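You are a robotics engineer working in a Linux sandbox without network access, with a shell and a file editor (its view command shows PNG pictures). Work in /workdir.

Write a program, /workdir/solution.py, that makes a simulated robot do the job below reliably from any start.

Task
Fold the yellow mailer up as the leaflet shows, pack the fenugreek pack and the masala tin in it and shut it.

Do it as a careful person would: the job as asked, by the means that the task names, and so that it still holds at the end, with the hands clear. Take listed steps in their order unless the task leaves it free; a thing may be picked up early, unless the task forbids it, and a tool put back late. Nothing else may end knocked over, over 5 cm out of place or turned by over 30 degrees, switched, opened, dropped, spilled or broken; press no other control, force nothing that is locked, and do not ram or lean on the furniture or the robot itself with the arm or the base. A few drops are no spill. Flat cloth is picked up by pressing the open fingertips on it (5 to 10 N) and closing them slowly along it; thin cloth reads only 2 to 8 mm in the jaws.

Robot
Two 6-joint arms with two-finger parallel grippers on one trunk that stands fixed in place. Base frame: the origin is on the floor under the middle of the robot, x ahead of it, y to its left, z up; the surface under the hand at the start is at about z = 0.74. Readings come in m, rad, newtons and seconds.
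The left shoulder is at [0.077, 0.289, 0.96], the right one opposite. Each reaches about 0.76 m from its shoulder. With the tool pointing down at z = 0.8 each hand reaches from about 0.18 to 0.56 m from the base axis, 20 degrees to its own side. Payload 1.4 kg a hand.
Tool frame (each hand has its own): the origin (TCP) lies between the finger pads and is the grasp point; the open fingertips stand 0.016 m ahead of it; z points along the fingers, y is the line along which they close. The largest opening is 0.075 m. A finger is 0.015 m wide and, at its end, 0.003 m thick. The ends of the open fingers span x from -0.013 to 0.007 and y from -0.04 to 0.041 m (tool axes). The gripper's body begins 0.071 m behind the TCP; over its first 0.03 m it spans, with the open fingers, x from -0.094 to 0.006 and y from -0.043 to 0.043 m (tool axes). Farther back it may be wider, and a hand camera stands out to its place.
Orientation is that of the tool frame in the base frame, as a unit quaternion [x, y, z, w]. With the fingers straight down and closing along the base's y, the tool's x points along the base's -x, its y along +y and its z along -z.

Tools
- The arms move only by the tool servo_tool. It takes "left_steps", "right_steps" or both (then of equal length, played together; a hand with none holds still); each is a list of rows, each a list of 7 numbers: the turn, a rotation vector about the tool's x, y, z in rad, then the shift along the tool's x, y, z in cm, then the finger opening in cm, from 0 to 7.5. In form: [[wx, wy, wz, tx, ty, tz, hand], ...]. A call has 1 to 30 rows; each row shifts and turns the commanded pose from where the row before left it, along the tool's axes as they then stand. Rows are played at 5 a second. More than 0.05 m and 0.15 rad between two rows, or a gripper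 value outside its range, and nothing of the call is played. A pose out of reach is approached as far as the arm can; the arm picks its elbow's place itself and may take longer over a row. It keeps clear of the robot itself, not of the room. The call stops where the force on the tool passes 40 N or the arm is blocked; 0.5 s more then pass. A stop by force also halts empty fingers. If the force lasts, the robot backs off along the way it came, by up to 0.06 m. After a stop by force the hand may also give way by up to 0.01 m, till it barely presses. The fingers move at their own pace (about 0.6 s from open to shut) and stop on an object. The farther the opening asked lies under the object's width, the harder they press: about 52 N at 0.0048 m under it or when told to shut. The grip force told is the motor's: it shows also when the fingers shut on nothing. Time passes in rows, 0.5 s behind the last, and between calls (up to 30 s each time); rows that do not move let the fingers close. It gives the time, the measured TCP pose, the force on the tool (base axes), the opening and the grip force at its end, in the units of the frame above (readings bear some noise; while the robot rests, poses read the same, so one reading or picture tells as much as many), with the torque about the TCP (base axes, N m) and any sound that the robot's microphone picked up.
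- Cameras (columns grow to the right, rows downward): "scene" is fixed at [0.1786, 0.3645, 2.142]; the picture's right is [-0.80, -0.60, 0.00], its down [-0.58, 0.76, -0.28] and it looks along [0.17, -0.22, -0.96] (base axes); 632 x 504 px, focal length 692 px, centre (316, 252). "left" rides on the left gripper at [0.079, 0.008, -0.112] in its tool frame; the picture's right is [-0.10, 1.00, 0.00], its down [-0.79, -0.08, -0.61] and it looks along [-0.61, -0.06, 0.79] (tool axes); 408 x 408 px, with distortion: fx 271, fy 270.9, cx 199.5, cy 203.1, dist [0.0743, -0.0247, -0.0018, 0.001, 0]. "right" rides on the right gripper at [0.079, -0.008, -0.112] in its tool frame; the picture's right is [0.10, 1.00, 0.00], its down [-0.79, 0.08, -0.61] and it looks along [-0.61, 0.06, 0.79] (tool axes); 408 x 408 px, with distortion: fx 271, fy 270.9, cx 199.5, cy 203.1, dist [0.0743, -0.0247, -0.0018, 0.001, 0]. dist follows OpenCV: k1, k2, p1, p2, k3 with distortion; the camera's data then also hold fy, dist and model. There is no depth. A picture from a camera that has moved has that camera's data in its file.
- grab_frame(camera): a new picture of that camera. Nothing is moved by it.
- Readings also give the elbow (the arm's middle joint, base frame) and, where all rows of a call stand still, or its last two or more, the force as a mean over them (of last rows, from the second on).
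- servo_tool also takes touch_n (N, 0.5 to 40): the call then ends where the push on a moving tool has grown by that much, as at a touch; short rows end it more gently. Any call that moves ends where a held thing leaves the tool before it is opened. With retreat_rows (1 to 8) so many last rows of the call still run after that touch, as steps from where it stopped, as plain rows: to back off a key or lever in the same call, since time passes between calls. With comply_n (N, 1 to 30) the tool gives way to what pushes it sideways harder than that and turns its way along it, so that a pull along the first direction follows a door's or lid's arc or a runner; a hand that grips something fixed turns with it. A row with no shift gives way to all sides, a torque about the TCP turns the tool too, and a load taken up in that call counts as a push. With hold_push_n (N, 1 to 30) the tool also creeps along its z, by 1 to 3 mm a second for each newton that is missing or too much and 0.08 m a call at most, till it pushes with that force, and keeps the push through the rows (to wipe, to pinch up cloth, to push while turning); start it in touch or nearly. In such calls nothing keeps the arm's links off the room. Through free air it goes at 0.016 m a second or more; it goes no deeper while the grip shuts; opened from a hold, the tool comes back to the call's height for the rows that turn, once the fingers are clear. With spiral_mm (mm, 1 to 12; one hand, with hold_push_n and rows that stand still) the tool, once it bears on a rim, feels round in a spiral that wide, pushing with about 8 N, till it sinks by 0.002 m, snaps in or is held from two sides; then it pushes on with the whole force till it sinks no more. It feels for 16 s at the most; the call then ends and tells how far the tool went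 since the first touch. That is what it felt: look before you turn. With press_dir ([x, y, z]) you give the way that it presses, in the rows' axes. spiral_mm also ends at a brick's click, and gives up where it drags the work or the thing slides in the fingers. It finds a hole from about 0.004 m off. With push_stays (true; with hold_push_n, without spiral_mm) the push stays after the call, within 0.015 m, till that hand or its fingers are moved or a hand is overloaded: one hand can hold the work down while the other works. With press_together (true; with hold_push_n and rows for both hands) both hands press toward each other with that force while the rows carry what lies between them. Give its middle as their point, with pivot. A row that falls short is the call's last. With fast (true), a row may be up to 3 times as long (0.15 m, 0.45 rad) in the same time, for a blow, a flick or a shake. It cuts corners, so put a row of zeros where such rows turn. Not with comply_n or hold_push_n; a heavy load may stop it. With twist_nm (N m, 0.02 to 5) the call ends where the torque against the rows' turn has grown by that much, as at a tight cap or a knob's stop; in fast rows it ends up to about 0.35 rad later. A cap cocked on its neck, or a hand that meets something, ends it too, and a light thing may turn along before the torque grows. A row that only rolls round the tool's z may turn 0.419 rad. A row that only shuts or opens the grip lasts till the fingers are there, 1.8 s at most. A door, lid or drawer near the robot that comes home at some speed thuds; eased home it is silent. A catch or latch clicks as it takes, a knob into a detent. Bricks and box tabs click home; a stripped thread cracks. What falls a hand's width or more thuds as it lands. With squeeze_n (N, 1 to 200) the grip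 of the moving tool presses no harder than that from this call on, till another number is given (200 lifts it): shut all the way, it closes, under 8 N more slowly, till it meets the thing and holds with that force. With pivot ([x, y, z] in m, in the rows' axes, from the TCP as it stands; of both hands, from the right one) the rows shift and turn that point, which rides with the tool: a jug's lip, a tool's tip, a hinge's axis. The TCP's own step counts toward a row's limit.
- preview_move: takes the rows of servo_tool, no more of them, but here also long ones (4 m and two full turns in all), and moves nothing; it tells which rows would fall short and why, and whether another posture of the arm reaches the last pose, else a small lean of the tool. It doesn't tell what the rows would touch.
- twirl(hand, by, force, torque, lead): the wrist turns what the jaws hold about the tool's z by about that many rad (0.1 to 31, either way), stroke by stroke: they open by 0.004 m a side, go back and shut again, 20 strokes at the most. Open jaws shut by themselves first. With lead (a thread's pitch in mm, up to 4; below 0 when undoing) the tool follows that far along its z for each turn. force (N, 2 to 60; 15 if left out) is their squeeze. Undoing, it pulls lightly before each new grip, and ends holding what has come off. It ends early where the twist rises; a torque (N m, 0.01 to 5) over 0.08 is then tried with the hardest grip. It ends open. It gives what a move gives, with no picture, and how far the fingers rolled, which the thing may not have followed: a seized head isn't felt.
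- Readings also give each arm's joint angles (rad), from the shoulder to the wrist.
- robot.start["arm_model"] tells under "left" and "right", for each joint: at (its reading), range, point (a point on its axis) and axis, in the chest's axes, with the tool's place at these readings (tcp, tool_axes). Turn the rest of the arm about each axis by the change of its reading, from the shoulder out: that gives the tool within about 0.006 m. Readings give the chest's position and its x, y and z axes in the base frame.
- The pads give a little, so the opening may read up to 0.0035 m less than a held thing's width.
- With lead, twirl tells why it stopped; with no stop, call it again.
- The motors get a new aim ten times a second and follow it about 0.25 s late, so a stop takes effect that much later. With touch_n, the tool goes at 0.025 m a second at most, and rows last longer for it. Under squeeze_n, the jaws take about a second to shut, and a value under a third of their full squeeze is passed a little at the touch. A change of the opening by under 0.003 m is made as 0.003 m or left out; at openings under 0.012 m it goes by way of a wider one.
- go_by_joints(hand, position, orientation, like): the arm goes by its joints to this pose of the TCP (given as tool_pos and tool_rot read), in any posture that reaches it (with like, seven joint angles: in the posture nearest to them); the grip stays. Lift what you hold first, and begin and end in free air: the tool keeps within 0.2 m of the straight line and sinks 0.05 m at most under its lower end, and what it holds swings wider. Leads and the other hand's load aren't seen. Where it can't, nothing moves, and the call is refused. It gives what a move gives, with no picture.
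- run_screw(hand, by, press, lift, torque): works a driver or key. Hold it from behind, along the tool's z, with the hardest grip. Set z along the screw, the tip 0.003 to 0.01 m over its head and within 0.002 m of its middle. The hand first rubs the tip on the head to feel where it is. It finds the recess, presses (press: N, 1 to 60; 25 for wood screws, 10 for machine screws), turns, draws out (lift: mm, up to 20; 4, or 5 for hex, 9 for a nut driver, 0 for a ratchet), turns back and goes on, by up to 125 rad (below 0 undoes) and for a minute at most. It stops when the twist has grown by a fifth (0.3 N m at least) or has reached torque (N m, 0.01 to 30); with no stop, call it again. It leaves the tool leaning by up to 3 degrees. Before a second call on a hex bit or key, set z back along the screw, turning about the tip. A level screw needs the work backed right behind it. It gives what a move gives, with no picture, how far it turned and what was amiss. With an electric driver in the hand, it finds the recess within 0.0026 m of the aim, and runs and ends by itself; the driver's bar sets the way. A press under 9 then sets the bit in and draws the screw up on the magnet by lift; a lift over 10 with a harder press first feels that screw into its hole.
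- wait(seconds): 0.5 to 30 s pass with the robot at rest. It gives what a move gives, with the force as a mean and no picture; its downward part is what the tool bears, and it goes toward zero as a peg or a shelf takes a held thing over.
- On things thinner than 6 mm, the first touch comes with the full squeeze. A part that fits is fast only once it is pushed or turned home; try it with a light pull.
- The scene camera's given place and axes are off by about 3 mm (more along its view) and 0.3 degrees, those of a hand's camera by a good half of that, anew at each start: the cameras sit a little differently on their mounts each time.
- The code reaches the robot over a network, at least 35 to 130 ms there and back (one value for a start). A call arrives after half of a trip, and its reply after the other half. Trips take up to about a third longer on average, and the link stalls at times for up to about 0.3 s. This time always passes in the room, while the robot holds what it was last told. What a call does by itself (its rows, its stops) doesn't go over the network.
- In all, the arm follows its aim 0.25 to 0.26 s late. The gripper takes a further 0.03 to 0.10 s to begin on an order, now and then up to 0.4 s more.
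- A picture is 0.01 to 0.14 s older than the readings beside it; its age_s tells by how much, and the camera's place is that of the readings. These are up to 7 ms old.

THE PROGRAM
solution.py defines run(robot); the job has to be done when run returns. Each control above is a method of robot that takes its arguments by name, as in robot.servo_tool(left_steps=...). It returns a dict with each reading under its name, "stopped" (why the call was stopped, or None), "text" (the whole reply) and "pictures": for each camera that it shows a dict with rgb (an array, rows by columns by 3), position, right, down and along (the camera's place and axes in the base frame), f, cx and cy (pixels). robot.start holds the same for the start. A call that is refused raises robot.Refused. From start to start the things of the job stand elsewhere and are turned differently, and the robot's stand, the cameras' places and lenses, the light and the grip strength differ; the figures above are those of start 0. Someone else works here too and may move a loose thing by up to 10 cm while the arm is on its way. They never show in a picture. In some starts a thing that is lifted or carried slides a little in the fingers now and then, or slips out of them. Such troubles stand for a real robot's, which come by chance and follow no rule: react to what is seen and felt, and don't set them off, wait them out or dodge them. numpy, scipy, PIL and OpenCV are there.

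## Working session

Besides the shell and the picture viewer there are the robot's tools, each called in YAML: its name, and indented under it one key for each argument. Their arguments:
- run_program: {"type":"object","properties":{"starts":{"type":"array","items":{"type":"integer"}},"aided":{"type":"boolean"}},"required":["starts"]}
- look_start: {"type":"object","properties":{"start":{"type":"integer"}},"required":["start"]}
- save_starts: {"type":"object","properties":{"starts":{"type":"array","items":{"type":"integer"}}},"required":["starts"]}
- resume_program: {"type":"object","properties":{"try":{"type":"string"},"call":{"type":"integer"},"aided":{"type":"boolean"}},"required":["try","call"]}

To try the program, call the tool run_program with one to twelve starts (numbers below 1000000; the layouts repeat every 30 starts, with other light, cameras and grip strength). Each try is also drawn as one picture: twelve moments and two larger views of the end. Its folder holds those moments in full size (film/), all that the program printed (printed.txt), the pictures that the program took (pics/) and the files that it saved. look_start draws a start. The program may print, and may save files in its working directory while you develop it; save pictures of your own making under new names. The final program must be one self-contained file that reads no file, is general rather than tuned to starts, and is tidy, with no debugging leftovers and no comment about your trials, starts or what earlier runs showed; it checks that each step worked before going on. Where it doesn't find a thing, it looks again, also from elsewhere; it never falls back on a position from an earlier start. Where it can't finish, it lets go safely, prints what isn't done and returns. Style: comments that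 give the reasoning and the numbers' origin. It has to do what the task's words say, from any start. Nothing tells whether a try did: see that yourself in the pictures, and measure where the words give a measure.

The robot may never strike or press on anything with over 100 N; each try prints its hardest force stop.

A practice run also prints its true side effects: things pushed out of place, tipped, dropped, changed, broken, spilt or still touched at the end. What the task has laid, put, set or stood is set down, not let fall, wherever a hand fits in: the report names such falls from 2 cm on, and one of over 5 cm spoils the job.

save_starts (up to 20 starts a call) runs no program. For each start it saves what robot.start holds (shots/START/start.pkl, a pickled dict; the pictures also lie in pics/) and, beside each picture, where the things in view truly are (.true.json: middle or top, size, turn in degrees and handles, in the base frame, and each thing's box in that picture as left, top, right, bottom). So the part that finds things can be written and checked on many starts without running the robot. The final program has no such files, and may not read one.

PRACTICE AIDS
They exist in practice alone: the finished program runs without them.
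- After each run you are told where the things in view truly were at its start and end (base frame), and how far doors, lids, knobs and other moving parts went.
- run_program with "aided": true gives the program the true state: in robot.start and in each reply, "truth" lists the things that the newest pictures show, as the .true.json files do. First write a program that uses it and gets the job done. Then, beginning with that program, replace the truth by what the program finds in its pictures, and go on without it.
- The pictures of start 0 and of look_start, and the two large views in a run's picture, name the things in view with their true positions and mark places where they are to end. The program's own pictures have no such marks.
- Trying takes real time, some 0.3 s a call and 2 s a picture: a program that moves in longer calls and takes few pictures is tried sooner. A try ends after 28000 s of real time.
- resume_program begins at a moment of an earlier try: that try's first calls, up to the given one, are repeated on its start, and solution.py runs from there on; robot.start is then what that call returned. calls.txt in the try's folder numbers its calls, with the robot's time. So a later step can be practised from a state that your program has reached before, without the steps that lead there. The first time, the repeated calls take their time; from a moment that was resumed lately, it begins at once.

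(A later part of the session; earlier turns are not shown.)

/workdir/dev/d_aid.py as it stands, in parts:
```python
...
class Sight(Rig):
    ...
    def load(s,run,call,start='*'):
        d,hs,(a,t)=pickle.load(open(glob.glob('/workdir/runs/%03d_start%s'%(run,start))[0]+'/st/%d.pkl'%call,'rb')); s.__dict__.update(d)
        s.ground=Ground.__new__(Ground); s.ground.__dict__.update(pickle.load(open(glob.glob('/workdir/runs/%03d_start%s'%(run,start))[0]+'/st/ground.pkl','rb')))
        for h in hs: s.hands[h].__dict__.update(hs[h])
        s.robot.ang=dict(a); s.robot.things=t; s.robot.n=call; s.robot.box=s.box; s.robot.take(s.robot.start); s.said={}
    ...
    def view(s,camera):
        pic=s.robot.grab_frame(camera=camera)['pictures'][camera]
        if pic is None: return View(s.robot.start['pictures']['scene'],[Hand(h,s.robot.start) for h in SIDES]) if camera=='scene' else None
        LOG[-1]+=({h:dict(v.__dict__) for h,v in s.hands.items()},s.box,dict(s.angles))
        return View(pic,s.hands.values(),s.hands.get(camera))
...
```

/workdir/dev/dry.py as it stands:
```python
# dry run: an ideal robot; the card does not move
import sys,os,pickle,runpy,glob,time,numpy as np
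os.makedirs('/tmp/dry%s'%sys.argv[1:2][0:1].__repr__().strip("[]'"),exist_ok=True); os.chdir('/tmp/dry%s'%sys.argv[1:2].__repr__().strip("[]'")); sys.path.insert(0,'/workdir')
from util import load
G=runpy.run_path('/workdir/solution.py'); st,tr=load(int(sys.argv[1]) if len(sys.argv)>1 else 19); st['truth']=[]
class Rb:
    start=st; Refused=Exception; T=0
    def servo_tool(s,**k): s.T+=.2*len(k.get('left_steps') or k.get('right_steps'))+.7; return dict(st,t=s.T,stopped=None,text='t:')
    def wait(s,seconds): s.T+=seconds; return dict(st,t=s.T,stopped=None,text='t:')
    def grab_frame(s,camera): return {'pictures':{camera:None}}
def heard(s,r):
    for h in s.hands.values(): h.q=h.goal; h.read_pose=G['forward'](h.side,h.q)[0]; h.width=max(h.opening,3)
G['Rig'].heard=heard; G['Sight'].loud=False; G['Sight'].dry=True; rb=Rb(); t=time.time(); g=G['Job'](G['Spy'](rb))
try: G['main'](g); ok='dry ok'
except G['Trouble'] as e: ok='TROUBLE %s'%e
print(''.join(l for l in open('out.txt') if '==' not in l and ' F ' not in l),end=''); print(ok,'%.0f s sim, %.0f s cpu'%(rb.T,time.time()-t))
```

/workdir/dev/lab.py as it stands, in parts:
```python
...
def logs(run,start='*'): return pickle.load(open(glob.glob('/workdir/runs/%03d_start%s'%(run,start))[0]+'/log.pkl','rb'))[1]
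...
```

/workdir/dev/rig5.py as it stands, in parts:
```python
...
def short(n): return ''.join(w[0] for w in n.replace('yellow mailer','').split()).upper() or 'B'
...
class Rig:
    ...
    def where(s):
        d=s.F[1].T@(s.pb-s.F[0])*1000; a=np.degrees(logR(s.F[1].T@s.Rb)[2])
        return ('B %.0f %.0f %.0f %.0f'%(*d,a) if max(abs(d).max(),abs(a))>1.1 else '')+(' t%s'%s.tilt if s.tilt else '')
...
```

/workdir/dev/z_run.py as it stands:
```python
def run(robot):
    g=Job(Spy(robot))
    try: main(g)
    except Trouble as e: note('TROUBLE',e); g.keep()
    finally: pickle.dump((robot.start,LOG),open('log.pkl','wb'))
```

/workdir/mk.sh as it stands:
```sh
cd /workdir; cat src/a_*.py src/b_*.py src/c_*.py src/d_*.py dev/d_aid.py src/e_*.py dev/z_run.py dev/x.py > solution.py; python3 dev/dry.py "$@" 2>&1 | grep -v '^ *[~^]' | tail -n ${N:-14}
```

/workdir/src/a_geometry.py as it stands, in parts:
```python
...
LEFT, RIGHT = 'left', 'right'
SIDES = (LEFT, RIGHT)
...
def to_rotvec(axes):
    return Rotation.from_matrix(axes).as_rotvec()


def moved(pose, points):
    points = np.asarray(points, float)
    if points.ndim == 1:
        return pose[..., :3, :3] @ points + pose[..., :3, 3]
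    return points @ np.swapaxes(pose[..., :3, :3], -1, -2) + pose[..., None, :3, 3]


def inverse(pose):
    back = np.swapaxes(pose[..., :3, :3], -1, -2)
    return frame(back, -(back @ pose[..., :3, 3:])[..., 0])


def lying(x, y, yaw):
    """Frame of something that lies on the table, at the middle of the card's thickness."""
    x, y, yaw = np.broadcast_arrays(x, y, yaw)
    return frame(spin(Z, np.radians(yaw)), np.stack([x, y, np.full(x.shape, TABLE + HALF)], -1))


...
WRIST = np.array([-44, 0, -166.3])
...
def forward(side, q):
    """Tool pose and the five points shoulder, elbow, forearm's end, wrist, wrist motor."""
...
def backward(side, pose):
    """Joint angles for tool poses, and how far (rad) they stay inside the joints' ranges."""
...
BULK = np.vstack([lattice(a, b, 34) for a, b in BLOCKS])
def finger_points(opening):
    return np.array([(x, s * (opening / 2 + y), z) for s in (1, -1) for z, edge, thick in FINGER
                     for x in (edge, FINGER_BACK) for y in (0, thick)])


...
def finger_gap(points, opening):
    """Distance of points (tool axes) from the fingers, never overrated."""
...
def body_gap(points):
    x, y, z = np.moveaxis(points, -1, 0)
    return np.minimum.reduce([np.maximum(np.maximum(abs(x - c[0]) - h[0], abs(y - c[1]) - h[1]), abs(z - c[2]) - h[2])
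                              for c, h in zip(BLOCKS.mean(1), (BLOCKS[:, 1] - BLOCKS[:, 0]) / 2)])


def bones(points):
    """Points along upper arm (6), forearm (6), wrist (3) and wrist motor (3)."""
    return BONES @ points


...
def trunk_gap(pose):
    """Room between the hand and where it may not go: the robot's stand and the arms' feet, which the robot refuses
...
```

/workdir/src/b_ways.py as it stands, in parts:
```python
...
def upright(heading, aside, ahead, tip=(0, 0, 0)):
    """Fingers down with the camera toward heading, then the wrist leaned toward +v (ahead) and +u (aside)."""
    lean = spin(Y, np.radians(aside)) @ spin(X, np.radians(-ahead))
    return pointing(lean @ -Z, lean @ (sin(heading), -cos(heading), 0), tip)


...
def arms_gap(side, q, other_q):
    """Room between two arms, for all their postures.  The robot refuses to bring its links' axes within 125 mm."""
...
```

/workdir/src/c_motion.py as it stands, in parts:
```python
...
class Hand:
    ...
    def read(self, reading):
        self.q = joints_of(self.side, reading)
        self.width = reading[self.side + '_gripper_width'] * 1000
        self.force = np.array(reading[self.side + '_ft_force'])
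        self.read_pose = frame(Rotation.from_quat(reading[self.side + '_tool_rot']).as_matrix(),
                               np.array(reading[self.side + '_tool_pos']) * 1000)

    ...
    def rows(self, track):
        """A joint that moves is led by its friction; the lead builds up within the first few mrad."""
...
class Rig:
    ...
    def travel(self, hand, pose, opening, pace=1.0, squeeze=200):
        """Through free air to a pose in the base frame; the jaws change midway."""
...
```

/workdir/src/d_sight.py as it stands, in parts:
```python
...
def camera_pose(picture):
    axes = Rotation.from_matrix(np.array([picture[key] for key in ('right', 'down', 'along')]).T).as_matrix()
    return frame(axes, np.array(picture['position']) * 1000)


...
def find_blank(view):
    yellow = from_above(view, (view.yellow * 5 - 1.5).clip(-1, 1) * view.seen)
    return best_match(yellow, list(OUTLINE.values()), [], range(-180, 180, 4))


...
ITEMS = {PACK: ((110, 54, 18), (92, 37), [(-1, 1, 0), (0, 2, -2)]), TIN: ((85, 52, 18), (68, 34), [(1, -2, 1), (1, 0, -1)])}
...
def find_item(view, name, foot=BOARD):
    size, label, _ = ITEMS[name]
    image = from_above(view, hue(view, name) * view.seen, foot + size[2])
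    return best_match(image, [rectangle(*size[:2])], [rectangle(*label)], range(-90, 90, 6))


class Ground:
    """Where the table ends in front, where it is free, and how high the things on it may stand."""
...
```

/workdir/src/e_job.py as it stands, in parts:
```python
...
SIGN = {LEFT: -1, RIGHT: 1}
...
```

run_program:
  starts: [19,10,21]
  aided: true

```text
start 19: the program ran to its end; ended at 155 s after 97 calls; force stops 0; side effects: none; picture: runs/066_start19/film.png
truly, at the start (base frame, m): yellow mailer middle [0.354, 0.083, 0.741], turned -92.0 degrees; fenugreek pack middle [0.507, -0.314, 0.758], turned -88.0 degrees; yellow mailer inside top [0.358, 0.083, 0.743], turned -92.0 degrees; masala tin middle [0.413, -0.318, 0.758], turned -88.0 degrees; yellow mailer front wall middle [0.261, 0.086, 0.741], turned to 0.0 degrees (shut 90.0, open 0.0); yellow mailer right front ear middle [0.258, -0.042, 0.741], turned to -0.0 degrees (shut 90.0, open 0.0); yellow mailer right outer wall middle [0.35, -0.052, 0.741], turned to 0.0 degrees (shut 90.0, open 0.0); yellow mailer left front ear middle [0.266, 0.213, 0.741], turned to -0.0 degrees (shut 90.0, open 0.0); yellow mailer right inner wall middle [0.348, -0.121, 0.741], turned to 0.0 degrees (shut 90.0, open 0.0); yellow mailer right wall top middle [0.349, -0.087, 0.741], turned to 0.0 degrees (shut 90.0, open 0.0); yellow mailer left outer wall middle [0.358, 0.218, 0.741], turned to 0.0 degrees (shut 90.0, open 0.0); yellow mailer back wall middle [0.447, 0.08, 0.741], turned to -0.0 degrees (shut 90.0, open 0.0); bamboo board middle [0.46, -0.316, 0.744], turned -88.0 degrees; yellow mailer right back ear middle [0.442, -0.047, 0.741], turned to 0.0 degrees (shut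 90.0, open 0.0); yellow mailer left wall top middle [0.359, 0.253, 0.741], turned to 0.0 degrees (shut 90.0, open 0.0); yellow mailer left back ear middle [0.45, 0.208, 0.741], turned to 0.0 degrees (shut 90.0, open 0.0)
truly, at the end (base frame, m): yellow mailer middle [0.354, 0.006, 0.742], turned -97.0 degrees; fenugreek pack middle [0.507, -0.314, 0.758], turned -88.0 degrees; yellow mailer inside top [0.358, 0.006, 0.743], turned -97.0 degrees; masala tin middle [0.413, -0.318, 0.758], turned -88.0 degrees; yellow mailer left inner wall middle [0.38, 0.209, 0.742], turned to -0.0 degrees (shut 90.0, open 0.0); yellow mailer left wall top middle [0.375, 0.175, 0.742], turned to -0.0 degrees (shut 90.0, open 0.0); yellow mailer left outer wall middle [0.371, 0.14, 0.742], turned to 0.0 degrees (shut 90.0, open 0.0); yellow mailer left back ear middle [0.461, 0.121, 0.742], turned to 0.0 degrees (shut 90.0, open 0.0); yellow mailer right wall top middle [0.332, -0.162, 0.742], turned to -0.0 degrees (shut 90.0, open 0.0); yellow mailer left front ear middle [0.286, 0.143, 0.761], turned to 0.0 degrees (shut 90.0, open 0.0); yellow mailer right front ear middle [0.254, -0.109, 0.761], turned to 0.0 degrees (shut 90.0, open 0.0); yellow mailer right inner wall middle [0.327, -0.196, 0.742], turned to -0.0 degrees (shut 90.0, open 0.0); yellow mailer right outer wall middle [0.336, -0.128, 0.742], turned to 0.0 degrees (shut 90.0, open 0.0); yellow mailer right back ear middle [0.428, -0.132, 0.742], turned to 0.0 degrees (shut 90.0, open 0.0); yellow mailer left lid wing middle [0.552, 0.097, 0.742], turned to 0.0 degrees (shut 90.0, open 0.0); yellow mailer front wall middle [0.269, 0.017, 0.762], turned to 41.4 degrees (shut 90.0, open 0.0)
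truly, parts that move: yellow mailer front wall turns from 90 (shut) to 0 (open) degrees: 0 at the start, 0 to 84.2 on the way, 41.4 at the end; yellow mailer right front ear turns from 90 (shut) to 0 (open) degrees: -0 at the start, -0 to -0 on the way, 0 at the end; yellow mailer right outer wall turns from 90 (shut) to 0 (open) degrees: 0 at the start, 0 to 0 on the way, 0 at the end; yellow mailer left front ear turns from 90 (shut) to 0 (open) degrees: -0 at the start, -0 to -0 on the way, 0 at the end; yellow mailer right inner wall turns from 90 (shut) to 0 (open) degrees: 0 at the start, 0 to 0 on the way, -0 at the end; yellow mailer right wall top turns from 90 (shut) to 0 (open) degrees: 0 at the start, 0 to 0 on the way, -0 at the end; yellow mailer left outer wall turns from 90 (shut) to 0 (open) degrees: 0 at the start, 0 to 0 on the way, 0 at the end; yellow mailer back wall turns from 90 (shut) to 0 (open) degrees: -0 at the start, -0 to -0 on the way, -0 at the end

start 10: the program ran to its end; ended at 297 s after 153 calls; force stops 0; side effects: none; picture: runs/066_start10/film.png
truly, at the start (base frame, m): yellow mailer middle [0.498, 0.187, 0.741], turned -65.0 degrees; fenugreek pack middle [0.527, -0.17, 0.758], turned -81.0 degrees; yellow mailer inside top [0.501, 0.188, 0.743], turned -65.0 degrees; masala tin middle [0.434, -0.185, 0.758], turned -81.0 degrees; yellow mailer left inner wall middle [0.411, 0.371, 0.741], turned to 0.0 degrees (shut 90.0, open 0.0); yellow mailer left wall top middle [0.425, 0.34, 0.741], turned to 0.0 degrees (shut 90.0, open 0.0); yellow mailer left front ear middle [0.36, 0.263, 0.741], turned to -0.0 degrees (shut 90.0, open 0.0); yellow mailer left outer wall middle [0.44, 0.309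, 0.741], turned to 0.0 degrees (shut 90.0, open 0.0); yellow mailer left back ear middle [0.526, 0.341, 0.741], turned to 0.0 degrees (shut 90.0, open 0.0); bamboo board middle [0.48, -0.177, 0.744], turned -81.0 degrees
truly, at the end (base frame, m): yellow mailer middle [0.404, 0.16, 0.742], turned -80.0 degrees; fenugreek pack middle [0.527, -0.17, 0.758], turned -81.0 degrees; yellow mailer inside top [0.408, 0.161, 0.743], turned -80.0 degrees; masala tin middle [0.434, -0.185, 0.758], turned -81.0 degrees; yellow mailer right wall top middle [0.433, -0.007, 0.742], turned to -0.0 degrees (shut 90.0, open 0.0); yellow mailer right outer wall middle [0.427, 0.027, 0.742], turned to 0.1 degrees (shut 90.0, open 0.0); yellow mailer right inner wall middle [0.439, -0.041, 0.742], turned to 0.0 degrees (shut 90.0, open 0.0); yellow mailer right front ear middle [0.359, 0.023, 0.771], turned to -0.9 degrees (shut 90.0, open 0.0); yellow mailer right back ear middle [0.516, 0.05, 0.742], turned to 0.1 degrees (shut 90.0, open 0.0); yellow mailer front wall middle [0.337, 0.148, 0.772], turned to 77.8 degrees (shut 90.0, open 0.0); bamboo board middle [0.48, -0.177, 0.744], turned -81.0 degrees; yellow mailer right lid wing middle [0.607, 0.078, 0.742], turned to 0.1 degrees (shut 90.0, open 0.0); yellow mailer back wall middle [0.496, 0.176, 0.742], turned to -0.0 degrees (shut 90.0, open 0.0); yellow mailer lid middle [0.586, 0.192, 0.742], turned to 0.0 degrees (shut 90.0, open 0.0); yellow mailer left front ear middle [0.315, 0.274, 0.771], turned to -0.9 degrees (shut 90.0, open 0.0); yellow mailer left outer wall middle [0.381, 0.293, 0.742], turned to 0.0 degrees (shut 90.0, open 0.0)
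truly, parts that move: yellow mailer left inner wall turns from 90 (shut) to 0 (open) degrees: 0 at the start, -0.1 to 59.8 on the way, 26.4 at the end; yellow mailer left wall top turns from 90 (shut) to 0 (open) degrees: 0 at the start, -0.6 to 2.2 on the way, -0.1 at the end; yellow mailer left front ear turns from 90 (shut) to 0 (open) degrees: -0 at the start, -1 to -0 on the way, -0.9 at the end; yellow mailer left outer wall turns from 90 (shut) to 0 (open) degrees: 0 at the start, -0.1 to 0.1 on the way, 0 at the end; yellow mailer left back ear turns from 90 (shut) to 0 (open) degrees: 0 at the start, 0 to 0 on the way, 0 at the end; yellow mailer front wall turns from 90 (shut) to 0 (open) degrees: 0 at the start, 0 to 135 on the way, 77.8 at the end; yellow mailer left lid wing turns from 90 (shut) to 0 (open) degrees: 0 at the start, 0 to 0 on the way, 0 at the end; yellow mailer back wall turns from 90 (shut) to 0 (open) degrees: -0 at the start, -0 to -0 on the way, -0 at the end

start 21: the program ran to its end; ended at 174 s after 118 calls; force stops 0; side effects: none; picture: runs/066_start21/film.png
truly, at the start (base frame, m): yellow mailer middle [0.5, 0.269, 0.741], turned -87.0 degrees; fenugreek pack middle [0.585, -0.163, 0.758], turned -146.0 degrees; yellow mailer inside top [0.504, 0.269, 0.743], turned -87.0 degrees; masala tin middle [0.532, -0.085, 0.758], turned -146.0 degrees; yellow mailer front wall middle [0.407, 0.264, 0.741], turned to 0.0 degrees (shut 90.0, open 0.0); yellow mailer right front ear middle [0.415, 0.137, 0.741], turned to -0.0 degrees (shut 90.0, open 0.0); yellow mailer left front ear middle [0.402, 0.391, 0.741], turned to -0.0 degrees (shut 90.0, open 0.0); yellow mailer right outer wall middle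 [0.507, 0.134, 0.741], turned to 0.0 degrees (shut 90.0, open 0.0); yellow mailer left outer wall middle [0.494, 0.403, 0.741], turned to 0.0 degrees (shut 90.0, open 0.0); yellow mailer right wall top middle [0.508, 0.099, 0.741], turned to 0.0 degrees (shut 90.0, open 0.0); yellow mailer left wall top middle [0.492, 0.438, 0.741], turned to 0.0 degrees (shut 90.0, open 0.0); yellow mailer right inner wall middle [0.51, 0.065, 0.741], turned to 0.0 degrees (shut 90.0, open 0.0); yellow mailer left inner wall middle [0.49, 0.472, 0.741], turned to 0.0 degrees (shut 90.0, open 0.0); yellow mailer back wall middle [0.593, 0.273, 0.741], turned to -0.0 degrees (shut 90.0, open 0.0); yellow mailer right back ear middle [0.598, 0.146, 0.741], turned to 0.0 degrees (shut 90.0, open 0.0); yellow mailer left back ear middle [0.586, 0.4, 0.741], turned to 0.0 degrees (shut 90.0, open 0.0)
truly, at the end (base frame, m): yellow mailer middle [0.404, 0.201, 0.742], turned -79.0 degrees; fenugreek pack middle [0.585, -0.163, 0.758], turned -146.0 degrees; yellow mailer inside top [0.408, 0.202, 0.743], turned -79.0 degrees; masala tin middle [0.532, -0.085, 0.758], turned -146.0 degrees; yellow mailer right inner wall middle [0.441, 0.001, 0.742], turned to 0.0 degrees (shut 90.0, open 0.0); yellow mailer right wall top middle [0.435, 0.034, 0.742], turned to -0.0 degrees (shut 90.0, open 0.0); yellow mailer right outer wall middle [0.429, 0.069, 0.742], turned to 0.0 degrees (shut 90.0, open 0.0); yellow mailer left inner wall middle [0.366, 0.402, 0.742], turned to 0.0 degrees (shut 90.0, open 0.0); yellow mailer right front ear middle [0.337, 0.059, 0.742], turned to 0.0 degrees (shut 90.0, open 0.0); yellow mailer left wall top middle [0.372, 0.368, 0.742], turned to -0.0 degrees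 (shut 90.0, open 0.0); yellow mailer left front ear middle [0.29, 0.31, 0.742], turned to 0.0 degrees (shut 90.0, open 0.0); yellow mailer right back ear middle [0.517, 0.093, 0.742], turned to 0.0 degrees (shut 90.0, open 0.0); yellow mailer left outer wall middle [0.379, 0.334, 0.742], turned to 0.0 degrees (shut 90.0, open 0.0); bamboo board middle [0.558, -0.124, 0.744], turned -146.0 degrees; yellow mailer left back ear middle [0.47, 0.344, 0.742], turned to 0.0 degrees (shut 90.0, open 0.0); yellow mailer right lid wing middle [0.607, 0.122, 0.742], turned to 0.0 degrees (shut 90.0, open 0.0)
truly, parts that move: yellow mailer front wall turns from 90 (shut) to 0 (open) degrees: 0 at the start, 0 to 0 on the way, 0 at the end; yellow mailer right front ear turns from 90 (shut) to 0 (open) degrees: -0 at the start, -0 to -0 on the way, 0 at the end; yellow mailer left front ear turns from 90 (shut) to 0 (open) degrees: -0 at the start, -0 to -0 on the way, 0 at the end; yellow mailer right outer wall turns from 90 (shut) to 0 (open) degrees: 0 at the start, 0 to 0 on the way, 0 at the end; yellow mailer left outer wall turns from 90 (shut) to 0 (open) degrees: 0 at the start, 0 to 0 on the way, 0 at the end; yellow mailer right wall top turns from 90 (shut) to 0 (open) degrees: 0 at the start, 0 to 0 on the way, -0 at the end; yellow mailer left wall top turns from 90 (shut) to 0 (open) degrees: 0 at the start, 0 to 0 on the way, -0 at the end; yellow mailer right inner wall turns from 90 (shut) to 0 (open) degrees: 0 at the start, 0 to 0 on the way, 0 at the end
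```

```bash
cd /workdir; for s in 19 10 21; do echo "#### $s"; cut -c1-210 runs/066_start$s/out.txt | grep -v settle | head -60; done
```

```text
#### 19
9 look l [ 0.2 -0.8  0.7 -1.4  1.2  0.4] 0.93 of 338 [-1.7 -0.4  3. ]
10 look r [ 1.1  0.2 -1.9 -4.3  2.   4.7] 0.93 of 295 [ 2.5 -0.4 -1.1]
10 == t=18 [354.  83. -92.] B(-3 6 -0)
edge 188.0
-- front wall not lifted 0
drag [354.  83. -92.] [ 360.   40. -120.]
22 == t=38 [349.  43. -92.] B(3 -11 28)
drag [349.  43. -92.] [ 360.    0. -120.]
34 == t=56 [360.   6. -97.] B(-5 -3 23)
plan 1.60 right room 43 [35 -88 14 h-4 l12,20]
44 r 38 -97 8 F 1 -4 18 w59 B(0 -3 -0) FW=11
45 r 39 -87 23 F 3 -4 18 w59 B(0 -3 -0) FW=43
46 r 37 -92 32 F 1 -2 3 w74 B(0 -3 -0) FW=15
51 == t=85 [357.   6. -97.] B(0 -3 -0)
-- front wall not lifted 1
plan 1.58 right room 43 [35 -86 14 h-4 l12,20]
60 r 38 -94 8 F 1 -2 15 w59 FW=27
61 r 38 -85 22 F 3 -3 17 w57 FW=59
62 r 37 -91 31 F 1 -2 3 w75 FW=26
67 == t=113 [357.   6. -97.] 
-- front wall not lifted 2
plan 1.67 right room 34 [35 -82 14 h-4 l12,20]
75 r 38 -88 0 F 1 1 20 w49 B(-1 -4 -0) FW=42
76 r 38 -85 6 F 2 -3 17 w48 B(-1 -4 -0) FW=53
77 r 38 -77 18 F 3 -2 18 w48 B(-1 -4 -0) FW=84
78 r 37 -86 31 F 1 -0 4 w74 B(-1 -4 -0) FW=41
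83 == t=139 [354.   6. -97.] B(0 -3 -0)
-- front wall not up 0
drag [354.   6. -97.] [ 380.   40. -130.]
TROUBLE no way to draw the blank along
90 == t=147 [354.   6. -97.] 
-- front wall not up 1
drag [354.   6. -97.] [ 380.   40. -130.]
TROUBLE no way to draw the blank along
97 == t=155 [354.   6. -97.] 
TROUBLE front wall not up
#### 10
8 look l [-0.6  2.1  3.2 -0.4 -2.2 -0. ] 0.94 of 264 [0. 0. 0.]
9 look r [-2.6 -0.4 -0.1  1.3 -3.6 -6.3] 0.96 of 259 [ 1.7  0.6 -1.8]
9 == t=12 [498. 187. -65.] B(2 -8 -1)
edge 300.0
-- front wall not lifted 0
drag [498. 187. -65.] [420. 160. -60.]
12 look l [ 0.2  0.2 -0.2 -0.6  1.2  0.9] 0.28 of 15 [0. 0. 0.]
19 look l [ 0.4  0.2 -1.  -1.1  3.1 -1.4] 0.91 of 350 [-1.4  1.   2.5]
20 == t=31 [445. 167. -60.] B(6 25 0)
plan 1.95 left room 43 [-35 -88 14 h-176 l-12,20]
33 l -40 -97 5 F 0 -2 14 w62 B(-0 -2 1) FW=11
34 l -41 -87 17 F -1 -2 15 w54 B(-0 -2 1) FW=4
40 == t=68 [444. 165. -59.] B(1 -2 1)
-- front wall not lifted 1
plan 2.00 left room 43 [-35 -88 14 h-176 l-12,20]
50 l -40 -95 6 F -1 -1 14 w63 B(-1 -2 -0) FW=14
51 l -40 -86 21 F -2 -2 16 w59 FW=45
52 l -40 -93 29 F -1 -2 3 w75 FW=16
58 == t=101 [443. 165. -59.] 
-- front wall not lifted 2
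plan 1.98 left room 43 [-35 -86 14 h-176 l-12,20]
67 l -40 -93 5 F -2 -1 16 w62 FW=27
68 l -40 -85 20 F -1 -3 16 w57 FW=60
69 l -39 -91 29 F 1 -0 2 w75 FW=26
74 == t=130 [443. 164. -59.] 
-- front wall not lifted 3
plan 1.94 left room 34 [-35 -82 14 h-176 l-12,20]
83 l -41 -92 5 F -1 -2 15 w55 B(-0 -2 -0) FW=38
84 l -42 -82 18 F -2 -3 15 w52 B(-0 -2 -0) FW=71
85 l -40 -90 29 F -2 -1 4 w75 B(-0 -2 -0) FW=34
90 == t=160 [442. 163. -59.] 
-- front wall not up 0
plan 1.82 left room 11 [26 -102 21 h169 l-30,-17]
94 l 32 -79 43 F -0 -1 3 w3 B(4 1 1) FW=68
95 l 29 -26 31 F -2 -2 8 w3 B(4 1 1) FW=135
97 l 28 -70 47 F 0 1 3 w3 B(1 -5 -0) FW=87
98 l 6 -65 87 F 3 0 0 w40 B(1 -5 -0) FW=80
102 == t=196 [438. 159. -59.] B(1 -5 -0)
-- left inner wall not lifted 0
plan 2.00 left room 15 [-199 8 14 h-94 l20,-12]
111 l -206 5 7 F -1 -1 18 w61 B(-4 -1 -0) LIW=10 LWT=2
112 l -197 5 22 F -3 -2 16 w56 B(-4 -1 -0) LIW=43
113 l -204 6 32 F -3 -0 3 w75 B(-4 -1 -0) LIW=16 LWT=-1
118 == t=226 [435. 162. -59.] B(-4 -1 -0)
-- left inner wall not lifted 1
plan 2.00 left room 13 [-197 8 14 h-94 l20,-12]
127 l -203 7 7 F -2 -1 18 w65 B(-3 -1 -0) LIW=26 LWT=2
128 l -196 6 22 F -3 -0 15 w57 B(-3 -1 -0) LIW=60
129 l -202 7 31 F -4 -0 2 w75 B(-3 -1 -0) LIW=26 LWT=-0
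135 == t=261 [433. 164. -59.] B(-3 -1 -0)
-- right inner wall not lifted 0
drag [433. 164. -59.] [400. 160. -80.]
142 r 74 -71 83 F 1 -1 -2 w40 B(1 4 -0) FW=78
146 == t=284 [404. 160. -80.] B(1 4 -0)
plan 2.00 left room 17 [199 -8 14 h-86 l-20,-12]
148 !! ['left hand out of reach, approached as far as the arm can: row 13 (row 13: the arm would meet the other arm; short by 0.023 m and 0.035 rad)']
TROUBLE the left arm was stopped: None
152 !! ['right hand out of reach, approached as far as the arm can: row 2 (row 2: the arm would meet the other arm; short by 0.026 m and 0.07 rad)']
TROUBLE the right arm was stopped: None
#### 21
8 look l [ -2.2   3.6  -1.7   7.6 -13.6  -2.6] 0.92 of 286 [ 0.1 -1.7 -2.4]
9 look r [  0.8   5.4  -0.6  10.2 -16.2   1.5] 0.89 of 315 [-0.9  3.4  1.1]
9 == t=17 [500. 269. -87.] B(7 4 1)
edge 288.0
-- front wall not lifted 0
drag [500. 269. -87.] [400. 200. -60.]
12 look l [ 0.1 -0.2  0.1  1.3 -0.1  0.8] 0.14 of 15
20 == t=34 [419. 236. -85.] B(-22 34 -25)
drag [419. 236. -85.] [400. 200. -60.]
22 look l [ 0.  -0.1  0.   0.6 -0.   0.3] 0.13 of 15
30 == t=50 [406. 223. -82.] B(-17 17 -22)
TROUBLE no way to get at it
37 == t=58 [406. 223. -82.] 
-- front wall not lifted 1
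drag [406. 223. -82.] [400. 200. -60.]
39 look l [ 0.  -0.2  0.   0.8 -0.5  0.6] 0.31 of 20
47 == t=74 [402. 218. -82.] B(-15 11 -22)
drag [402. 218. -82.] [400. 200. -60.]
49 look l [ 0.3 -0.3  0.3  0.5  2.5  2. ] 0.44 of 37
57 == t=90 [401. 214. -81.] B(-12 8 -21)
TROUBLE no way to get at it
64 == t=96 [401. 214. -81.] 
-- front wall not lifted 2
drag [401. 214. -81.] [400. 200. -60.]
66 look l [ 0.1 -0.3  0.2 -0.2  0.8  1.4] 0.44 of 33
74 == t=113 [399. 209. -80.] B(-8 4 -20)
drag [399. 209. -80.] [400. 200. -60.]
76 look l [ 0.2 -0.2  0.2 -0.4  1.5  1.3] 0.49 of 32
84 == t=128 [395. 204. -80.] B(-6 -2 -20)
TROUBLE no way to get at it
91 == t=135 [395. 204. -80.] 
-- front wall not lifted 3
drag [395. 204. -80.] [400. 200. -60.]
101 == t=151 [399. 200. -79.] B(-0 -1 -19)
drag [399. 200. -79.] [400. 200. -60.]
111 == t=167 [404. 201. -79.] B(1 4 -19)
TROUBLE no way to get at it
118 == t=173 [404. 201. -79.] 
TROUBLE front wall not lifted
```

```bash
cd /workdir; cp dev/x.py dev/x_main.py; cat > dev/x.py <<'EOF'
def main(g):
    rnd=np.random.default_rng(1); D=[]; H=g.hands
    g.eye=camera_pose(g.robot.start['pictures']['scene'])[:3,3]
    v=g.view('scene'); g.box=lying(*find_blank(v)[1]); g.ground=Ground(v,g.box,[find_item(v,n)[1] for n in ITEMS])
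    for s in SIDES: g.travel(H[s],upright(180,0,0,(330,-SIGN[s]*330,900)),75)
    def rand(s,c):
        while 1:
            P=np.array([upright(rnd.uniform(0,360),*rnd.normal(0,28,2),c+rnd.normal(0,1,3)*(70,110,60)) for _ in range(12)]); q,m=backward(s,P)
            k=np.flatnonzero((m>.05)&(trunk_gap(P)>15)&(P[:,2,3]>740))
            if len(k): return q[k[0]]
    while len(D)<(5 if getattr(g,'dry',0) else 1500):
        c=np.array([rnd.uniform(300,420),rnd.uniform(-100,250),rnd.uniform(760,880)])
        Q={s:np.linspace(H[s].aim,rand(s,c-SIGN[s]*60*Y),41) for s in SIDES}
        gap=np.array([arms_gap(LEFT,a,b) for a,b in zip(Q[LEFT],Q[RIGHT])]); k=np.flatnonzero(gap<rnd.uniform(-35,35))
        if not len(k) or k[0]<12: continue
        k=k[0]; idx=[0,k//4,k//2,k-4,k-2,k-1,k]; rows={}
        for s in SIDES:
            P=forward(s,Q[s][idx])[0]; d=inverse(P[:-1])@P[1:]; rows[s+'_steps']=[[*map(float,to_rotvec(e[:3,:3])),*map(float,e[:3,3]/10),7.5] for e in d]
        D.append((Q[LEFT][idx],Q[RIGHT][idx],'' if getattr(g,'dry',0) else g.robot.r.preview_move(**rows)['text']))
    pickle.dump(D,open('D.pkl','wb'))
EOF
sh mk.sh 19
```

```text
dry ok 4 s sim, 1 s cpu
```

run_program:
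  starts: [19]
  aided: true

```text
start 19: the program ran to its end; ended at 252 s after 1503 calls; force stops 0; side effects: none; picture: runs/067_start19/film.png
truly, at the start (base frame, m): yellow mailer middle [0.354, 0.083, 0.741], turned -92.0 degrees; fenugreek pack middle [0.507, -0.314, 0.758], turned -88.0 degrees; yellow mailer inside top [0.358, 0.083, 0.743], turned -92.0 degrees; masala tin middle [0.413, -0.318, 0.758], turned -88.0 degrees; yellow mailer front wall middle [0.261, 0.086, 0.741], turned to 0.0 degrees (shut 90.0, open 0.0); yellow mailer right front ear middle [0.258, -0.042, 0.741], turned to -0.0 degrees (shut 90.0, open 0.0); yellow mailer right outer wall middle [0.35, -0.052, 0.741], turned to 0.0 degrees (shut 90.0, open 0.0); yellow mailer left front ear middle [0.266, 0.213, 0.741], turned to -0.0 degrees (shut 90.0, open 0.0); yellow mailer right inner wall middle [0.348, -0.121, 0.741], turned to 0.0 degrees (shut 90.0, open 0.0); yellow mailer right wall top middle [0.349, -0.087, 0.741], turned to 0.0 degrees (shut 90.0, open 0.0); yellow mailer left outer wall middle [0.358, 0.218, 0.741], turned to 0.0 degrees (shut 90.0, open 0.0); yellow mailer back wall middle [0.447, 0.08, 0.741], turned to -0.0 degrees (shut 90.0, open 0.0); bamboo board middle [0.46, -0.316, 0.744], turned -88.0 degrees; yellow mailer right back ear middle [0.442, -0.047, 0.741], turned to 0.0 degrees (shut 90.0, open 0.0); yellow mailer left wall top middle [0.359, 0.253, 0.741], turned to 0.0 degrees (shut 90.0, open 0.0); yellow mailer left back ear middle [0.45, 0.208, 0.741], turned to 0.0 degrees (shut 90.0, open 0.0)
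truly, at the end (base frame, m): yellow mailer middle [0.354, 0.083, 0.741], turned -92.0 degrees; fenugreek pack middle [0.507, -0.314, 0.758], turned -88.0 degrees; yellow mailer inside top [0.358, 0.083, 0.743], turned -92.0 degrees; masala tin middle [0.413, -0.318, 0.758], turned -88.0 degrees; yellow mailer left inner wall middle [0.36, 0.287, 0.741], turned to 0.0 degrees (shut 90.0, open 0.0); yellow mailer left wall top middle [0.359, 0.253, 0.741], turned to 0.0 degrees (shut 90.0, open 0.0); bamboo board middle [0.46, -0.316, 0.744], turned -88.0 degrees; yellow mailer left outer wall middle [0.358, 0.218, 0.741], turned to 0.0 degrees (shut 90.0, open 0.0); yellow mailer left front ear middle [0.266, 0.213, 0.741], turned to -0.0 degrees (shut 90.0, open 0.0); yellow mailer left back ear middle [0.45, 0.208, 0.741], turned to 0.0 degrees (shut 90.0, open 0.0); yellow mailer right inner wall middle [0.348, -0.121, 0.741], turned to 0.0 degrees (shut 90.0, open 0.0); yellow mailer right wall top middle [0.349, -0.087, 0.741], turned to 0.0 degrees (shut 90.0, open 0.0); yellow mailer front wall middle [0.261, 0.086, 0.741], turned to 0.0 degrees (shut 90.0, open 0.0); yellow mailer left lid wing middle [0.543, 0.193, 0.741], turned to 0.0 degrees (shut 90.0, open 0.0); yellow mailer right outer wall middle [0.35, -0.052, 0.741], turned to 0.0 degrees (shut 90.0, open 0.0); yellow mailer back wall middle [0.447, 0.08, 0.741], turned to -0.0 degrees (shut 90.0, open 0.0)
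truly, parts that move: yellow mailer front wall turns from 90 (shut) to 0 (open) degrees: 0 at the start, 0 to 0 on the way, 0 at the end; yellow mailer right front ear turns from 90 (shut) to 0 (open) degrees: -0 at the start, -0 to -0 on the way, -0 at the end; yellow mailer right outer wall turns from 90 (shut) to 0 (open) degrees: 0 at the start, 0 to 0 on the way, 0 at the end; yellow mailer left front ear turns from 90 (shut) to 0 (open) degrees: -0 at the start, -0 to -0 on the way, -0 at the end; yellow mailer right inner wall turns from 90 (shut) to 0 (open) degrees: 0 at the start, 0 to 0 on the way, 0 at the end; yellow mailer right wall top turns from 90 (shut) to 0 (open) degrees: 0 at the start, 0 to 0 on the way, 0 at the end; yellow mailer left outer wall turns from 90 (shut) to 0 (open) degrees: 0 at the start, 0 to 0 on the way, 0 at the end; yellow mailer back wall turns from 90 (shut) to 0 (open) degrees: -0 at the start, -0 to -0 on the way, -0 at the end
```

```bash
cd /workdir; cp dev/x_main.py dev/x.py; cat > dev/fita.py <<'EOF'
exec(open('/workdir/dev/lab.py').read())
import re
from scipy.optimize import minimize
D=pickle.load(open('/workdir/runs/067_start19/D.pkl','rb'))
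QL=[];QR=[];L=[]
for a,b,t in D:
    rows=[int(x) for x in re.findall(r'\(row (\d+): the arm would meet the other arm',t)]; anyr=[int(x) for x in re.findall(r'\(row (\d+):',t)]
    if anyr and (not rows or min(anyr)<min(rows)): continue
    k=min(rows) if rows else 7
    for i in (k-1,k):
        if 3<=i<=6: QL.append(a[i]);QR.append(b[i]);L.append(i==k)
QL,QR,L=map(np.array,(QL,QR,L)); old=np.array([arms_gap(LEFT,a,b) for a,b in zip(QL,QR)])
print(len(L),L.sum(),'old: bad pct',np.percentile(old[L],[50,90,99,100]),'good pct',np.percentile(old[~L],[0,1,10,50]))
def segs(side,Q,x):
    P,p=forward(side,Q); T=lambda a,b:moved(P,(a,0,b))
    e=p[:,4]-p[:,2]
    return [(p[:,0],p[:,1]),(p[:,1],p[:,2]),(p[:,2]+e*x[0]/66,p[:,3]+e*x[1]/66),(T(-44,-166),T(x[2],x[3])),(T(x[4],x[5]),T(x[6],x[7])),(T(x[8],x[9]),T(x[10],x[11])),(p[:,2],p[:,2]+e*x[12]/66)]
def dist(a,b,c,d):
    t=np.linspace(0,1,9); Xp=a[:,None]+(b-a)[:,None]*t[None,:,None]; e=(d-c)[:,None]; s=np.clip(((Xp-c[:,None])*e).sum(2)/((e*e).sum(2)+1e-9),0,1)
    return np.linalg.norm(Xp-c[:,None]-s[...,None]*e,axis=2).min(1)
def gaps(x):
    A,B=segs(LEFT,QL,x),segs(RIGHT,QR,x); r=x[13:]
    return np.array([dist(*a,*b)-r[i]-r[j] for i,a in enumerate(A) for j,b in enumerate(B) if min(i,j)>0 or max(i,j)>2])
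def loss(x): g=gaps(x).min(0); return np.logaddexp(0,np.where(L,g,-g)/4).sum()
x0=np.array([0,0,-44,-90, -40,-70,-10,0, 0,-120,85,-120, 50, 55,55,55,50,50,30,40.])
r=minimize(loss,x0,method='BFGS',options=dict(maxiter=40,eps=.1)); g=gaps(r.x); m=g.min(0)
print(r.fun.round(),r.x.round(),((m<0)!=L).sum(),'bad',np.percentile(m[L],[50,90,99,100]),'good',np.percentile(m[~L],[0,1,10,50]))
pairs=[(i,j) for i in range(7) for j in range(7) if min(i,j)>0 or max(i,j)>2]; import collections
print(collections.Counter(tuple(sorted(pairs[k])) for k in g.argmin(0)[L]))
EOF
time python3 dev/fita.py
```

```text
1853 391 old: bad pct [-10.3  16.9  42.4  44.5] good pct [-54.4 -36.1 -17.9   6.2]
1024.0 [  -3.   -5.  -69.  -64.  -48.  -72.  -26.  -67.   -3. -129.  127. -149.   69.   45.   47.   34.   -1.   45.  -16.   33.] 330 bad [-1.4 14.2 29.8 39.3] good [-65.2 -28.   -0.4  24.5]
Counter({(6, 6): 129, (4, 6): 126, (1, 6): 73, (2, 6): 22, (4, 4): 15, (5, 6): 11, (1, 4): 9, (1, 1): 4, (4, 5): 1, (2, 5): 1})
real	1m21.564s
user	1m16.396s
sys	0m0.186s
```

```bash
cd /workdir; cat > dev/t.py <<'EOF'
exec(open('/workdir/dev/lab.py').read())
import re,collections
D=pickle.load(open('/workdir/runs/067_start19/D.pkl','rb'))
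print(collections.Counter(re.sub(r'[\d.]+','#',re.sub(r'; short[^)]*','',t.replace('\n',' | ')))[:200] for a,b,t in D).most_common(6))
def parts(a,b):
    (P,p),(Q,q)=forward(LEFT,a),forward(RIGHT,b); S=lambda P,p:[np.linspace(p[1],p[2],12),np.linspace(p[2],p[3],5),np.linspace(p[2],p[4],5),np.linspace(p[3],p[3]+p[4]-p[2],5),moved(P,np.linspace(WRIST,(-44,0,-80),5)),moved(P,np.linspace((-44,0,-80),(0,0,0),5)),moved(P,np.linspace((0,0,-120),(85,0,-120),5))]
    M=np.array([[np.linalg.norm(x[:,None]-y,axis=-1).min() for y in S(Q,q)] for x in S(P,p)]); k=np.argsort(M.ravel())[:3]; return [(int(i//7),int(i%7),int(M.ravel()[i])) for i in k]
n=m=0
for a,b,t in D:
    g=arms_gap(LEFT,a[-1],b[-1])
    if 'other arm' in t and 'row 6:' in t and g>20 and n<8: n+=1; print('BAD',int(g),parts(a[-1],b[-1]),t[:130].replace('\n','|'))
    if t.startswith('every') and g<-35 and m<8: m+=1; print('OK ',int(g),parts(a[-1],b[-1]))
EOF
python3 dev/t.py
```

```text
[('every row is in reach', 1109), ('left hand would fall short: row #, # (row #: the arm would meet the other arm) | right hand would fall short: row # (row #: the arm would meet the other arm)', 84), ('left hand would fall short: row # (row #: the arm would meet the other arm) | right hand would fall short: row # (row #: the arm would meet the other arm)', 68), ('right hand would fall short: row # (row #: the arm would meet the other arm)', 56), ('left hand would fall short: row # (row #: the arm would meet the other arm)', 46), ('left hand would fall short: row #, # (row #: the arm would meet the other arm) | right hand would fall short: row #, # (row #: the arm would meet the other arm)', 40)]
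OK  -36 [(1, 3, 36), (0, 3, 41), (2, 3, 41)]
BAD 22 [(2, 5, 91), (2, 4, 95), (3, 5, 119)] left hand would fall short: row 6 (row 6: the arm would meet the other arm; short by 0.007 m and 0.035 rad; another posture of the
OK  -40 [(2, 3, 23), (2, 4, 48), (2, 1, 50)]
OK  -37 [(3, 2, 7), (3, 1, 38), (3, 0, 49)]
OK  -39 [(1, 3, 18), (2, 3, 19), (4, 3, 30)]
OK  -36 [(3, 3, 35), (2, 2, 39), (6, 6, 56)]
OK  -35 [(2, 3, 29), (2, 4, 43), (2, 5, 43)]
OK  -35 [(2, 2, 34), (3, 2, 54), (3, 3, 59)]
OK  -40 [(3, 2, 43), (4, 2, 44), (1, 2, 53)]
BAD 27 [(2, 4, 84), (2, 5, 84), (2, 3, 88)] right hand would fall short: row 6 (row 6: the arm would meet the other arm; short by 0.005 m and 0.035 rad; another posture of th
```

```bash
cd /workdir; cat > dev/t.py <<'EOF'
exec(open('/workdir/dev/lab.py').read())
import re,collections
D=pickle.load(open('/workdir/runs/067_start19/D.pkl','rb'))
QL=np.array([a[-1] for a,b,t in D]);QR=np.array([b[-1] for a,b,t in D]); L=np.array(['other arm' in t for a,b,t in D]); last=np.array([not re.search(r'\(row [1-5]:',t) for a,b,t in D])
def S(side,Q):
    P,p=forward(side,Q); l=lambda a,b,n=6:np.linspace(a,b,n,axis=1)
    return dict(fore=l(p[:,1],p[:,2],14),wrist=l(p[:,2],p[:,3]),motor=l(p[:,2],p[:,4]),hand=moved(P,np.linspace(WRIST,(-44,0,-80),5)),body=moved(P,BULK[:32]),fing=moved(P,np.vstack([finger_points(75)])),cam=moved(P,np.linspace((0,0,-120),(85,0,-120),5)))
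A,B=S(LEFT,QL),S(RIGHT,QR); K=list(A); M={}
for i,a in enumerate(K):
    for b in K[i:]:
        M[a,b]=np.minimum(*[np.linalg.norm(x[:,:,None]-y[:,None],axis=-1).min((1,2)) for x,y in((A[a],B[b]),(A[b],B[a]))])
print('smallest distances among accepted poses (0,0.5,2 pct)')
for k,v in M.items(): print(k,np.percentile(v[~L],[0,.5,2]).round(),end=' ')
th={k:np.percentile(v[~L],.5) for k,v in M.items()}; G=np.array([M[k]-th[k] for k in M]); m=G.min(0)
print('\nbad',np.percentile(m[L],[10,50,90,99,100]),collections.Counter(list(M)[i] for i in G.argmin(0)[L&last]))
EOF
python3 dev/t.py
```

```text
smallest distances among accepted poses (0,0.5,2 pct)
('fore', 'fore') [ 78.  89. 114.] ('fore', 'wrist') [ 58.  84. 102.] ('fore', 'motor') [42. 57. 77.] ('fore', 'hand') [ 47.  88. 103.] ('fore', 'body') [ 6. 55. 73.] ('fore', 'fing') [11. 54. 80.] ('fore', 'cam') [49. 76. 94.] ('wrist', 'wrist') [ 58.  85. 104.] ('wrist', 'motor') [42. 54. 70.] ('wrist', 'hand') [49. 69. 96.] ('wrist', 'body') [ 6. 34. 51.] ('wrist', 'fing') [ 6. 29. 52.] ('wrist', 'cam') [43. 51. 68.] ('motor', 'motor') [35. 42. 55.] ('motor', 'hand') [20. 41. 61.] ('motor', 'body') [ 6. 13. 27.] ('motor', 'fing') [11. 17. 37.] ('motor', 'cam') [21. 42. 51.] ('hand', 'hand') [60. 67. 90.] ('hand', 'body') [ 9. 21. 36.] ('hand', 'fing') [ 4. 10. 27.] ('hand', 'cam') [13. 46. 57.] ('body', 'body') [2. 4. 9.] ('body', 'fing') [1. 3. 7.] ('body', 'cam') [ 5.  9. 21.] ('fing', 'fing') [1. 4. 6.] ('fing', 'cam') [ 2. 11. 22.] ('cam', 'cam') [16. 35. 61.] 
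bad [-20.8   3.6  19.1  29.5  33.9] Counter({('body', 'fing'): 22, ('motor', 'motor'): 20, ('fore', 'motor'): 14, ('wrist', 'motor'): 13, ('fing', 'fing'): 9, ('body', 'body'): 8, ('motor', 'fing'): 7, ('motor', 'cam'): 7, ('motor', 'body'): 6, ('fore', 'fing'): 6, ('wrist', 'body'): 5, ('fore', 'body'): 5, ('body', 'cam'): 4, ('fore', 'hand'): 3, ('fore', 'fore'): 2, ('fing', 'cam'): 2, ('hand', 'cam'): 2, ('wrist', 'fing'): 1})
```

```bash
cd /workdir; cat > dev/t.py <<'EOF'
exec(open('/workdir/dev/lab.py').read())
import re,collections
D=pickle.load(open('/workdir/runs/067_start19/D.pkl','rb'))
def S(side,Q):
    P,p=forward(side,Q); l=lambda a,b,n=6:np.linspace(a,b,n,axis=1)
    return dict(up=l(p[:,0],p[:,1],10),fore=l(p[:,1],p[:,2],14),wrist=l(p[:,2],p[:,3]),motor=l(p[:,2],p[:,4]),hand=moved(P,np.linspace(WRIST,(-44,0,-80),5)),body=moved(P,BULK[:32]),fing=moved(P,np.vstack([finger_points(75)])),cam=moved(P,np.linspace((0,0,-120),(85,0,-120),5)))
def MM(QL,QR):
    A,B=S(LEFT,QL),S(RIGHT,QR); K=list(A); M={}
    for i,a in enumerate(K):
        for b in K[i:]: M[a,b]=np.minimum(*[np.linalg.norm(x[:,:,None]-y[:,None],axis=-1).min((1,2)) for x,y in((A[a],B[b]),(A[b],B[a]))])
    return M
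ok=[d for d in D if d[2].startswith('every')]
for i,j in((6,6),(6,5),(5,6),(5,5)):
    M=MM(np.array([a[i] for a,b,t in ok]),np.array([b[j] for a,b,t in ok]))
    print(i,j,' '.join('%s-%s %d/%d'%(k[0][:2],k[1][:2],*np.percentile(v,[0,.5])) for k,v in M.items() if k[0]!='up'))
Lg=logs(66,10); l=[l for l in Lg if l[0]>=147][0]; print(l[0])
import json
for c in (147,148,149,150,151,152):
    try: d,hs,_=pickle.load(open('/workdir/runs/066_start10/st/%d.pkl'%c,'rb'))
    except Exception: continue
    M=MM(hs[LEFT]['q'][None],hs[RIGHT]['q'][None]); print(c,arms_gap(LEFT,hs[LEFT]['q'],hs[RIGHT]['q']),sorted((int(v[0]),k) for k,v in M.items())[:6])
EOF
python3 dev/t.py; sed -n 146,153p runs/066_start10/calls.txt
```

```text
6 6 fo-fo 77/88 fo-wr 57/84 fo-mo 42/57 fo-ha 47/88 fo-bo 5/55 fo-fi 11/54 fo-ca 48/76 wr-wr 57/85 wr-mo 42/53 wr-ha 48/69 wr-bo 5/34 wr-fi 6/28 wr-ca 42/51 mo-mo 34/41 mo-ha 20/40 mo-bo 5/12 mo-fi 10/16 mo-ca 21/41 ha-ha 60/67 ha-bo 8/20 ha-fi 3/9 ha-ca 13/46 bo-bo 2/4 bo-fi 1/3 bo-ca 4/8 fi-fi 1/3 fi-ca 1/10 ca-ca 16/34
6 5 fo-fo 84/95 fo-wr 68/91 fo-mo 55/63 fo-ha 46/100 fo-bo 8/65 fo-fi 16/58 fo-ca 59/80 wr-wr 68/96 wr-mo 55/62 wr-ha 46/79 wr-bo 8/41 wr-fi 5/32 wr-ca 47/60 mo-mo 39/50 mo-ha 14/46 mo-bo 8/19 mo-fi 6/16 mo-ca 29/47 ha-ha 64/77 ha-bo 20/30 ha-fi 3/12 ha-ca 18/52 bo-bo 4/7 bo-fi 1/4 bo-ca 4/12 fi-fi 0/3 fi-ca 4/16 ca-ca 18/38
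5 6 fo-fo 84/94 fo-wr 68/90 fo-mo 49/66 fo-ha 59/95 fo-bo 14/56 fo-fi 19/56 fo-ca 53/80 wr-wr 68/94 wr-mo 49/60 wr-ha 58/78 wr-bo 12/37 wr-fi 5/35 wr-ca 50/61 mo-mo 40/49 mo-ha 19/48 mo-bo 8/19 mo-fi 6/20 mo-ca 24/48 ha-ha 67/74 ha-bo 11/27 ha-fi 5/14 ha-ca 20/51 bo-bo 2/5 bo-fi 1/4 bo-ca 4/10 fi-fi 1/3 fi-ca 2/12 ca-ca 16/38
5 5 fo-fo 94/101 fo-wr 79/97 fo-mo 61/71 fo-ha 57/107 fo-bo 17/66 fo-fi 20/61 fo-ca 63/89 wr-wr 79/101 wr-mo 61/69 wr-ha 57/88 wr-bo 9/47 wr-fi 5/37 wr-ca 60/67 mo-mo 48/58 mo-ha 18/56 mo-bo 8/24 mo-fi 6/22 mo-ca 33/54 ha-ha 71/85 ha-bo 26/35 ha-fi 6/17 ha-ca 26/58 bo-bo 2/8 bo-fi 1/4 bo-ca 6/13 fi-fi 1/3 fi-ca 5/20 ca-ca 19/44
146 283.8 s grab_frame
147 287.6 s servo_tool
148 290.8 s servo_tool
149 291.6 s go_by_joints
150 293.4 s servo_tool
151 295.2 s servo_tool
152 296.3 s servo_tool
153 297.1 s go_by_jointsTraceback (most recent call last):
  File "/workdir/dev/t.py", line 16, in <module>
    Lg=logs(66,10); l=[l for l in Lg if l[0]>=147][0]; print(l[0])
                      ~~~~~~~~~~~~~~~~~~~~~~~~~~~~^^^
IndexError: list index out of range
```

```bash
cd /workdir; cat > dev/t.py <<'EOF'
exec(open('/workdir/dev/lab.py').read())
import re,collections
D=pickle.load(open('/workdir/runs/067_start19/D.pkl','rb'))
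bad=[];ok=[]
for a,b,t in D:
    rows=[int(x) for x in re.findall(r'\(row (\d+): the arm would meet the other arm',t)]
    if rows and min(rows)>3: bad.append((a[min(rows)],b[min(rows)]))
    elif t.startswith('every'): ok.append((a[-1],b[-1]))
CORE=np.array([(-44,0,-130),(-44,0,-80),(-22,0,-30),(0,0,0),(30,0,-120),(85,0,-120.)])
def parts(S):
    QL,QR=map(np.array,zip(*S)); o=[]
    (P,p),(Q,q)=forward(LEFT,QL),forward(RIGHT,QR); A=np.concatenate([bones(p),moved(P,CORE)],1); B=np.concatenate([bones(q),moved(Q,CORE)],1)
    d=np.linalg.norm(A[:,:,None]-B[:,None],axis=-1); hands=[]
    for a,b in zip(P,Q):
        local=moved(inverse(a),moved(b,np.vstack([BULK,finger_points(0),finger_points(75)]))); hands.append(np.minimum(body_gap(local),finger_gap(local,75)).min()-10)
    return d,np.array(hands)
pb,po=parts(bad),parts(ok)
def gap(p,r):
    g=np.r_[[r[0]]*15,[r[1]]*3,r[2:]]; d=p[0]-g[:,None]-g; d[:,18:,18:]=999
    return np.minimum(d.min((1,2)),p[1])
for r in([56,38,0,0,0,0,0,0],[56,38,50,55,45,25,25,25],[56,42,50,60,50,25,25,25],[52,42,50,60,50,25,25,25],[50,40,45,55,45,20,20,20],[48,42,45,55,45,20,20,20]):
    b,o=gap(pb,r),gap(po,r); print(r,'bad',np.percentile(b,[50,90,97,100]).round(),'ok share under the worst bad %.2f'%(o<b.max()).mean())
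EOF
python3 dev/t.py
```

```text
[56, 38, 0, 0, 0, 0, 0, 0] bad [-12.  10.  28.  45.] ok share under the worst bad 1.00
[56, 38, 50, 55, 45, 25, 25, 25] bad [-15.  -0.   9.  25.] ok share under the worst bad 0.95
[56, 42, 50, 60, 50, 25, 25, 25] bad [-20.  -7.   1.  17.] ok share under the worst bad 0.83
[52, 42, 50, 60, 50, 25, 25, 25] bad [-18.  -6.   4.  17.] ok share under the worst bad 0.82
[50, 40, 45, 55, 45, 20, 20, 20] bad [-14.  -1.   8.  23.] ok share under the worst bad 0.91
[48, 42, 45, 55, 45, 20, 20, 20] bad [-16.  -2.   8.  22.] ok share under the worst bad 0.90
```

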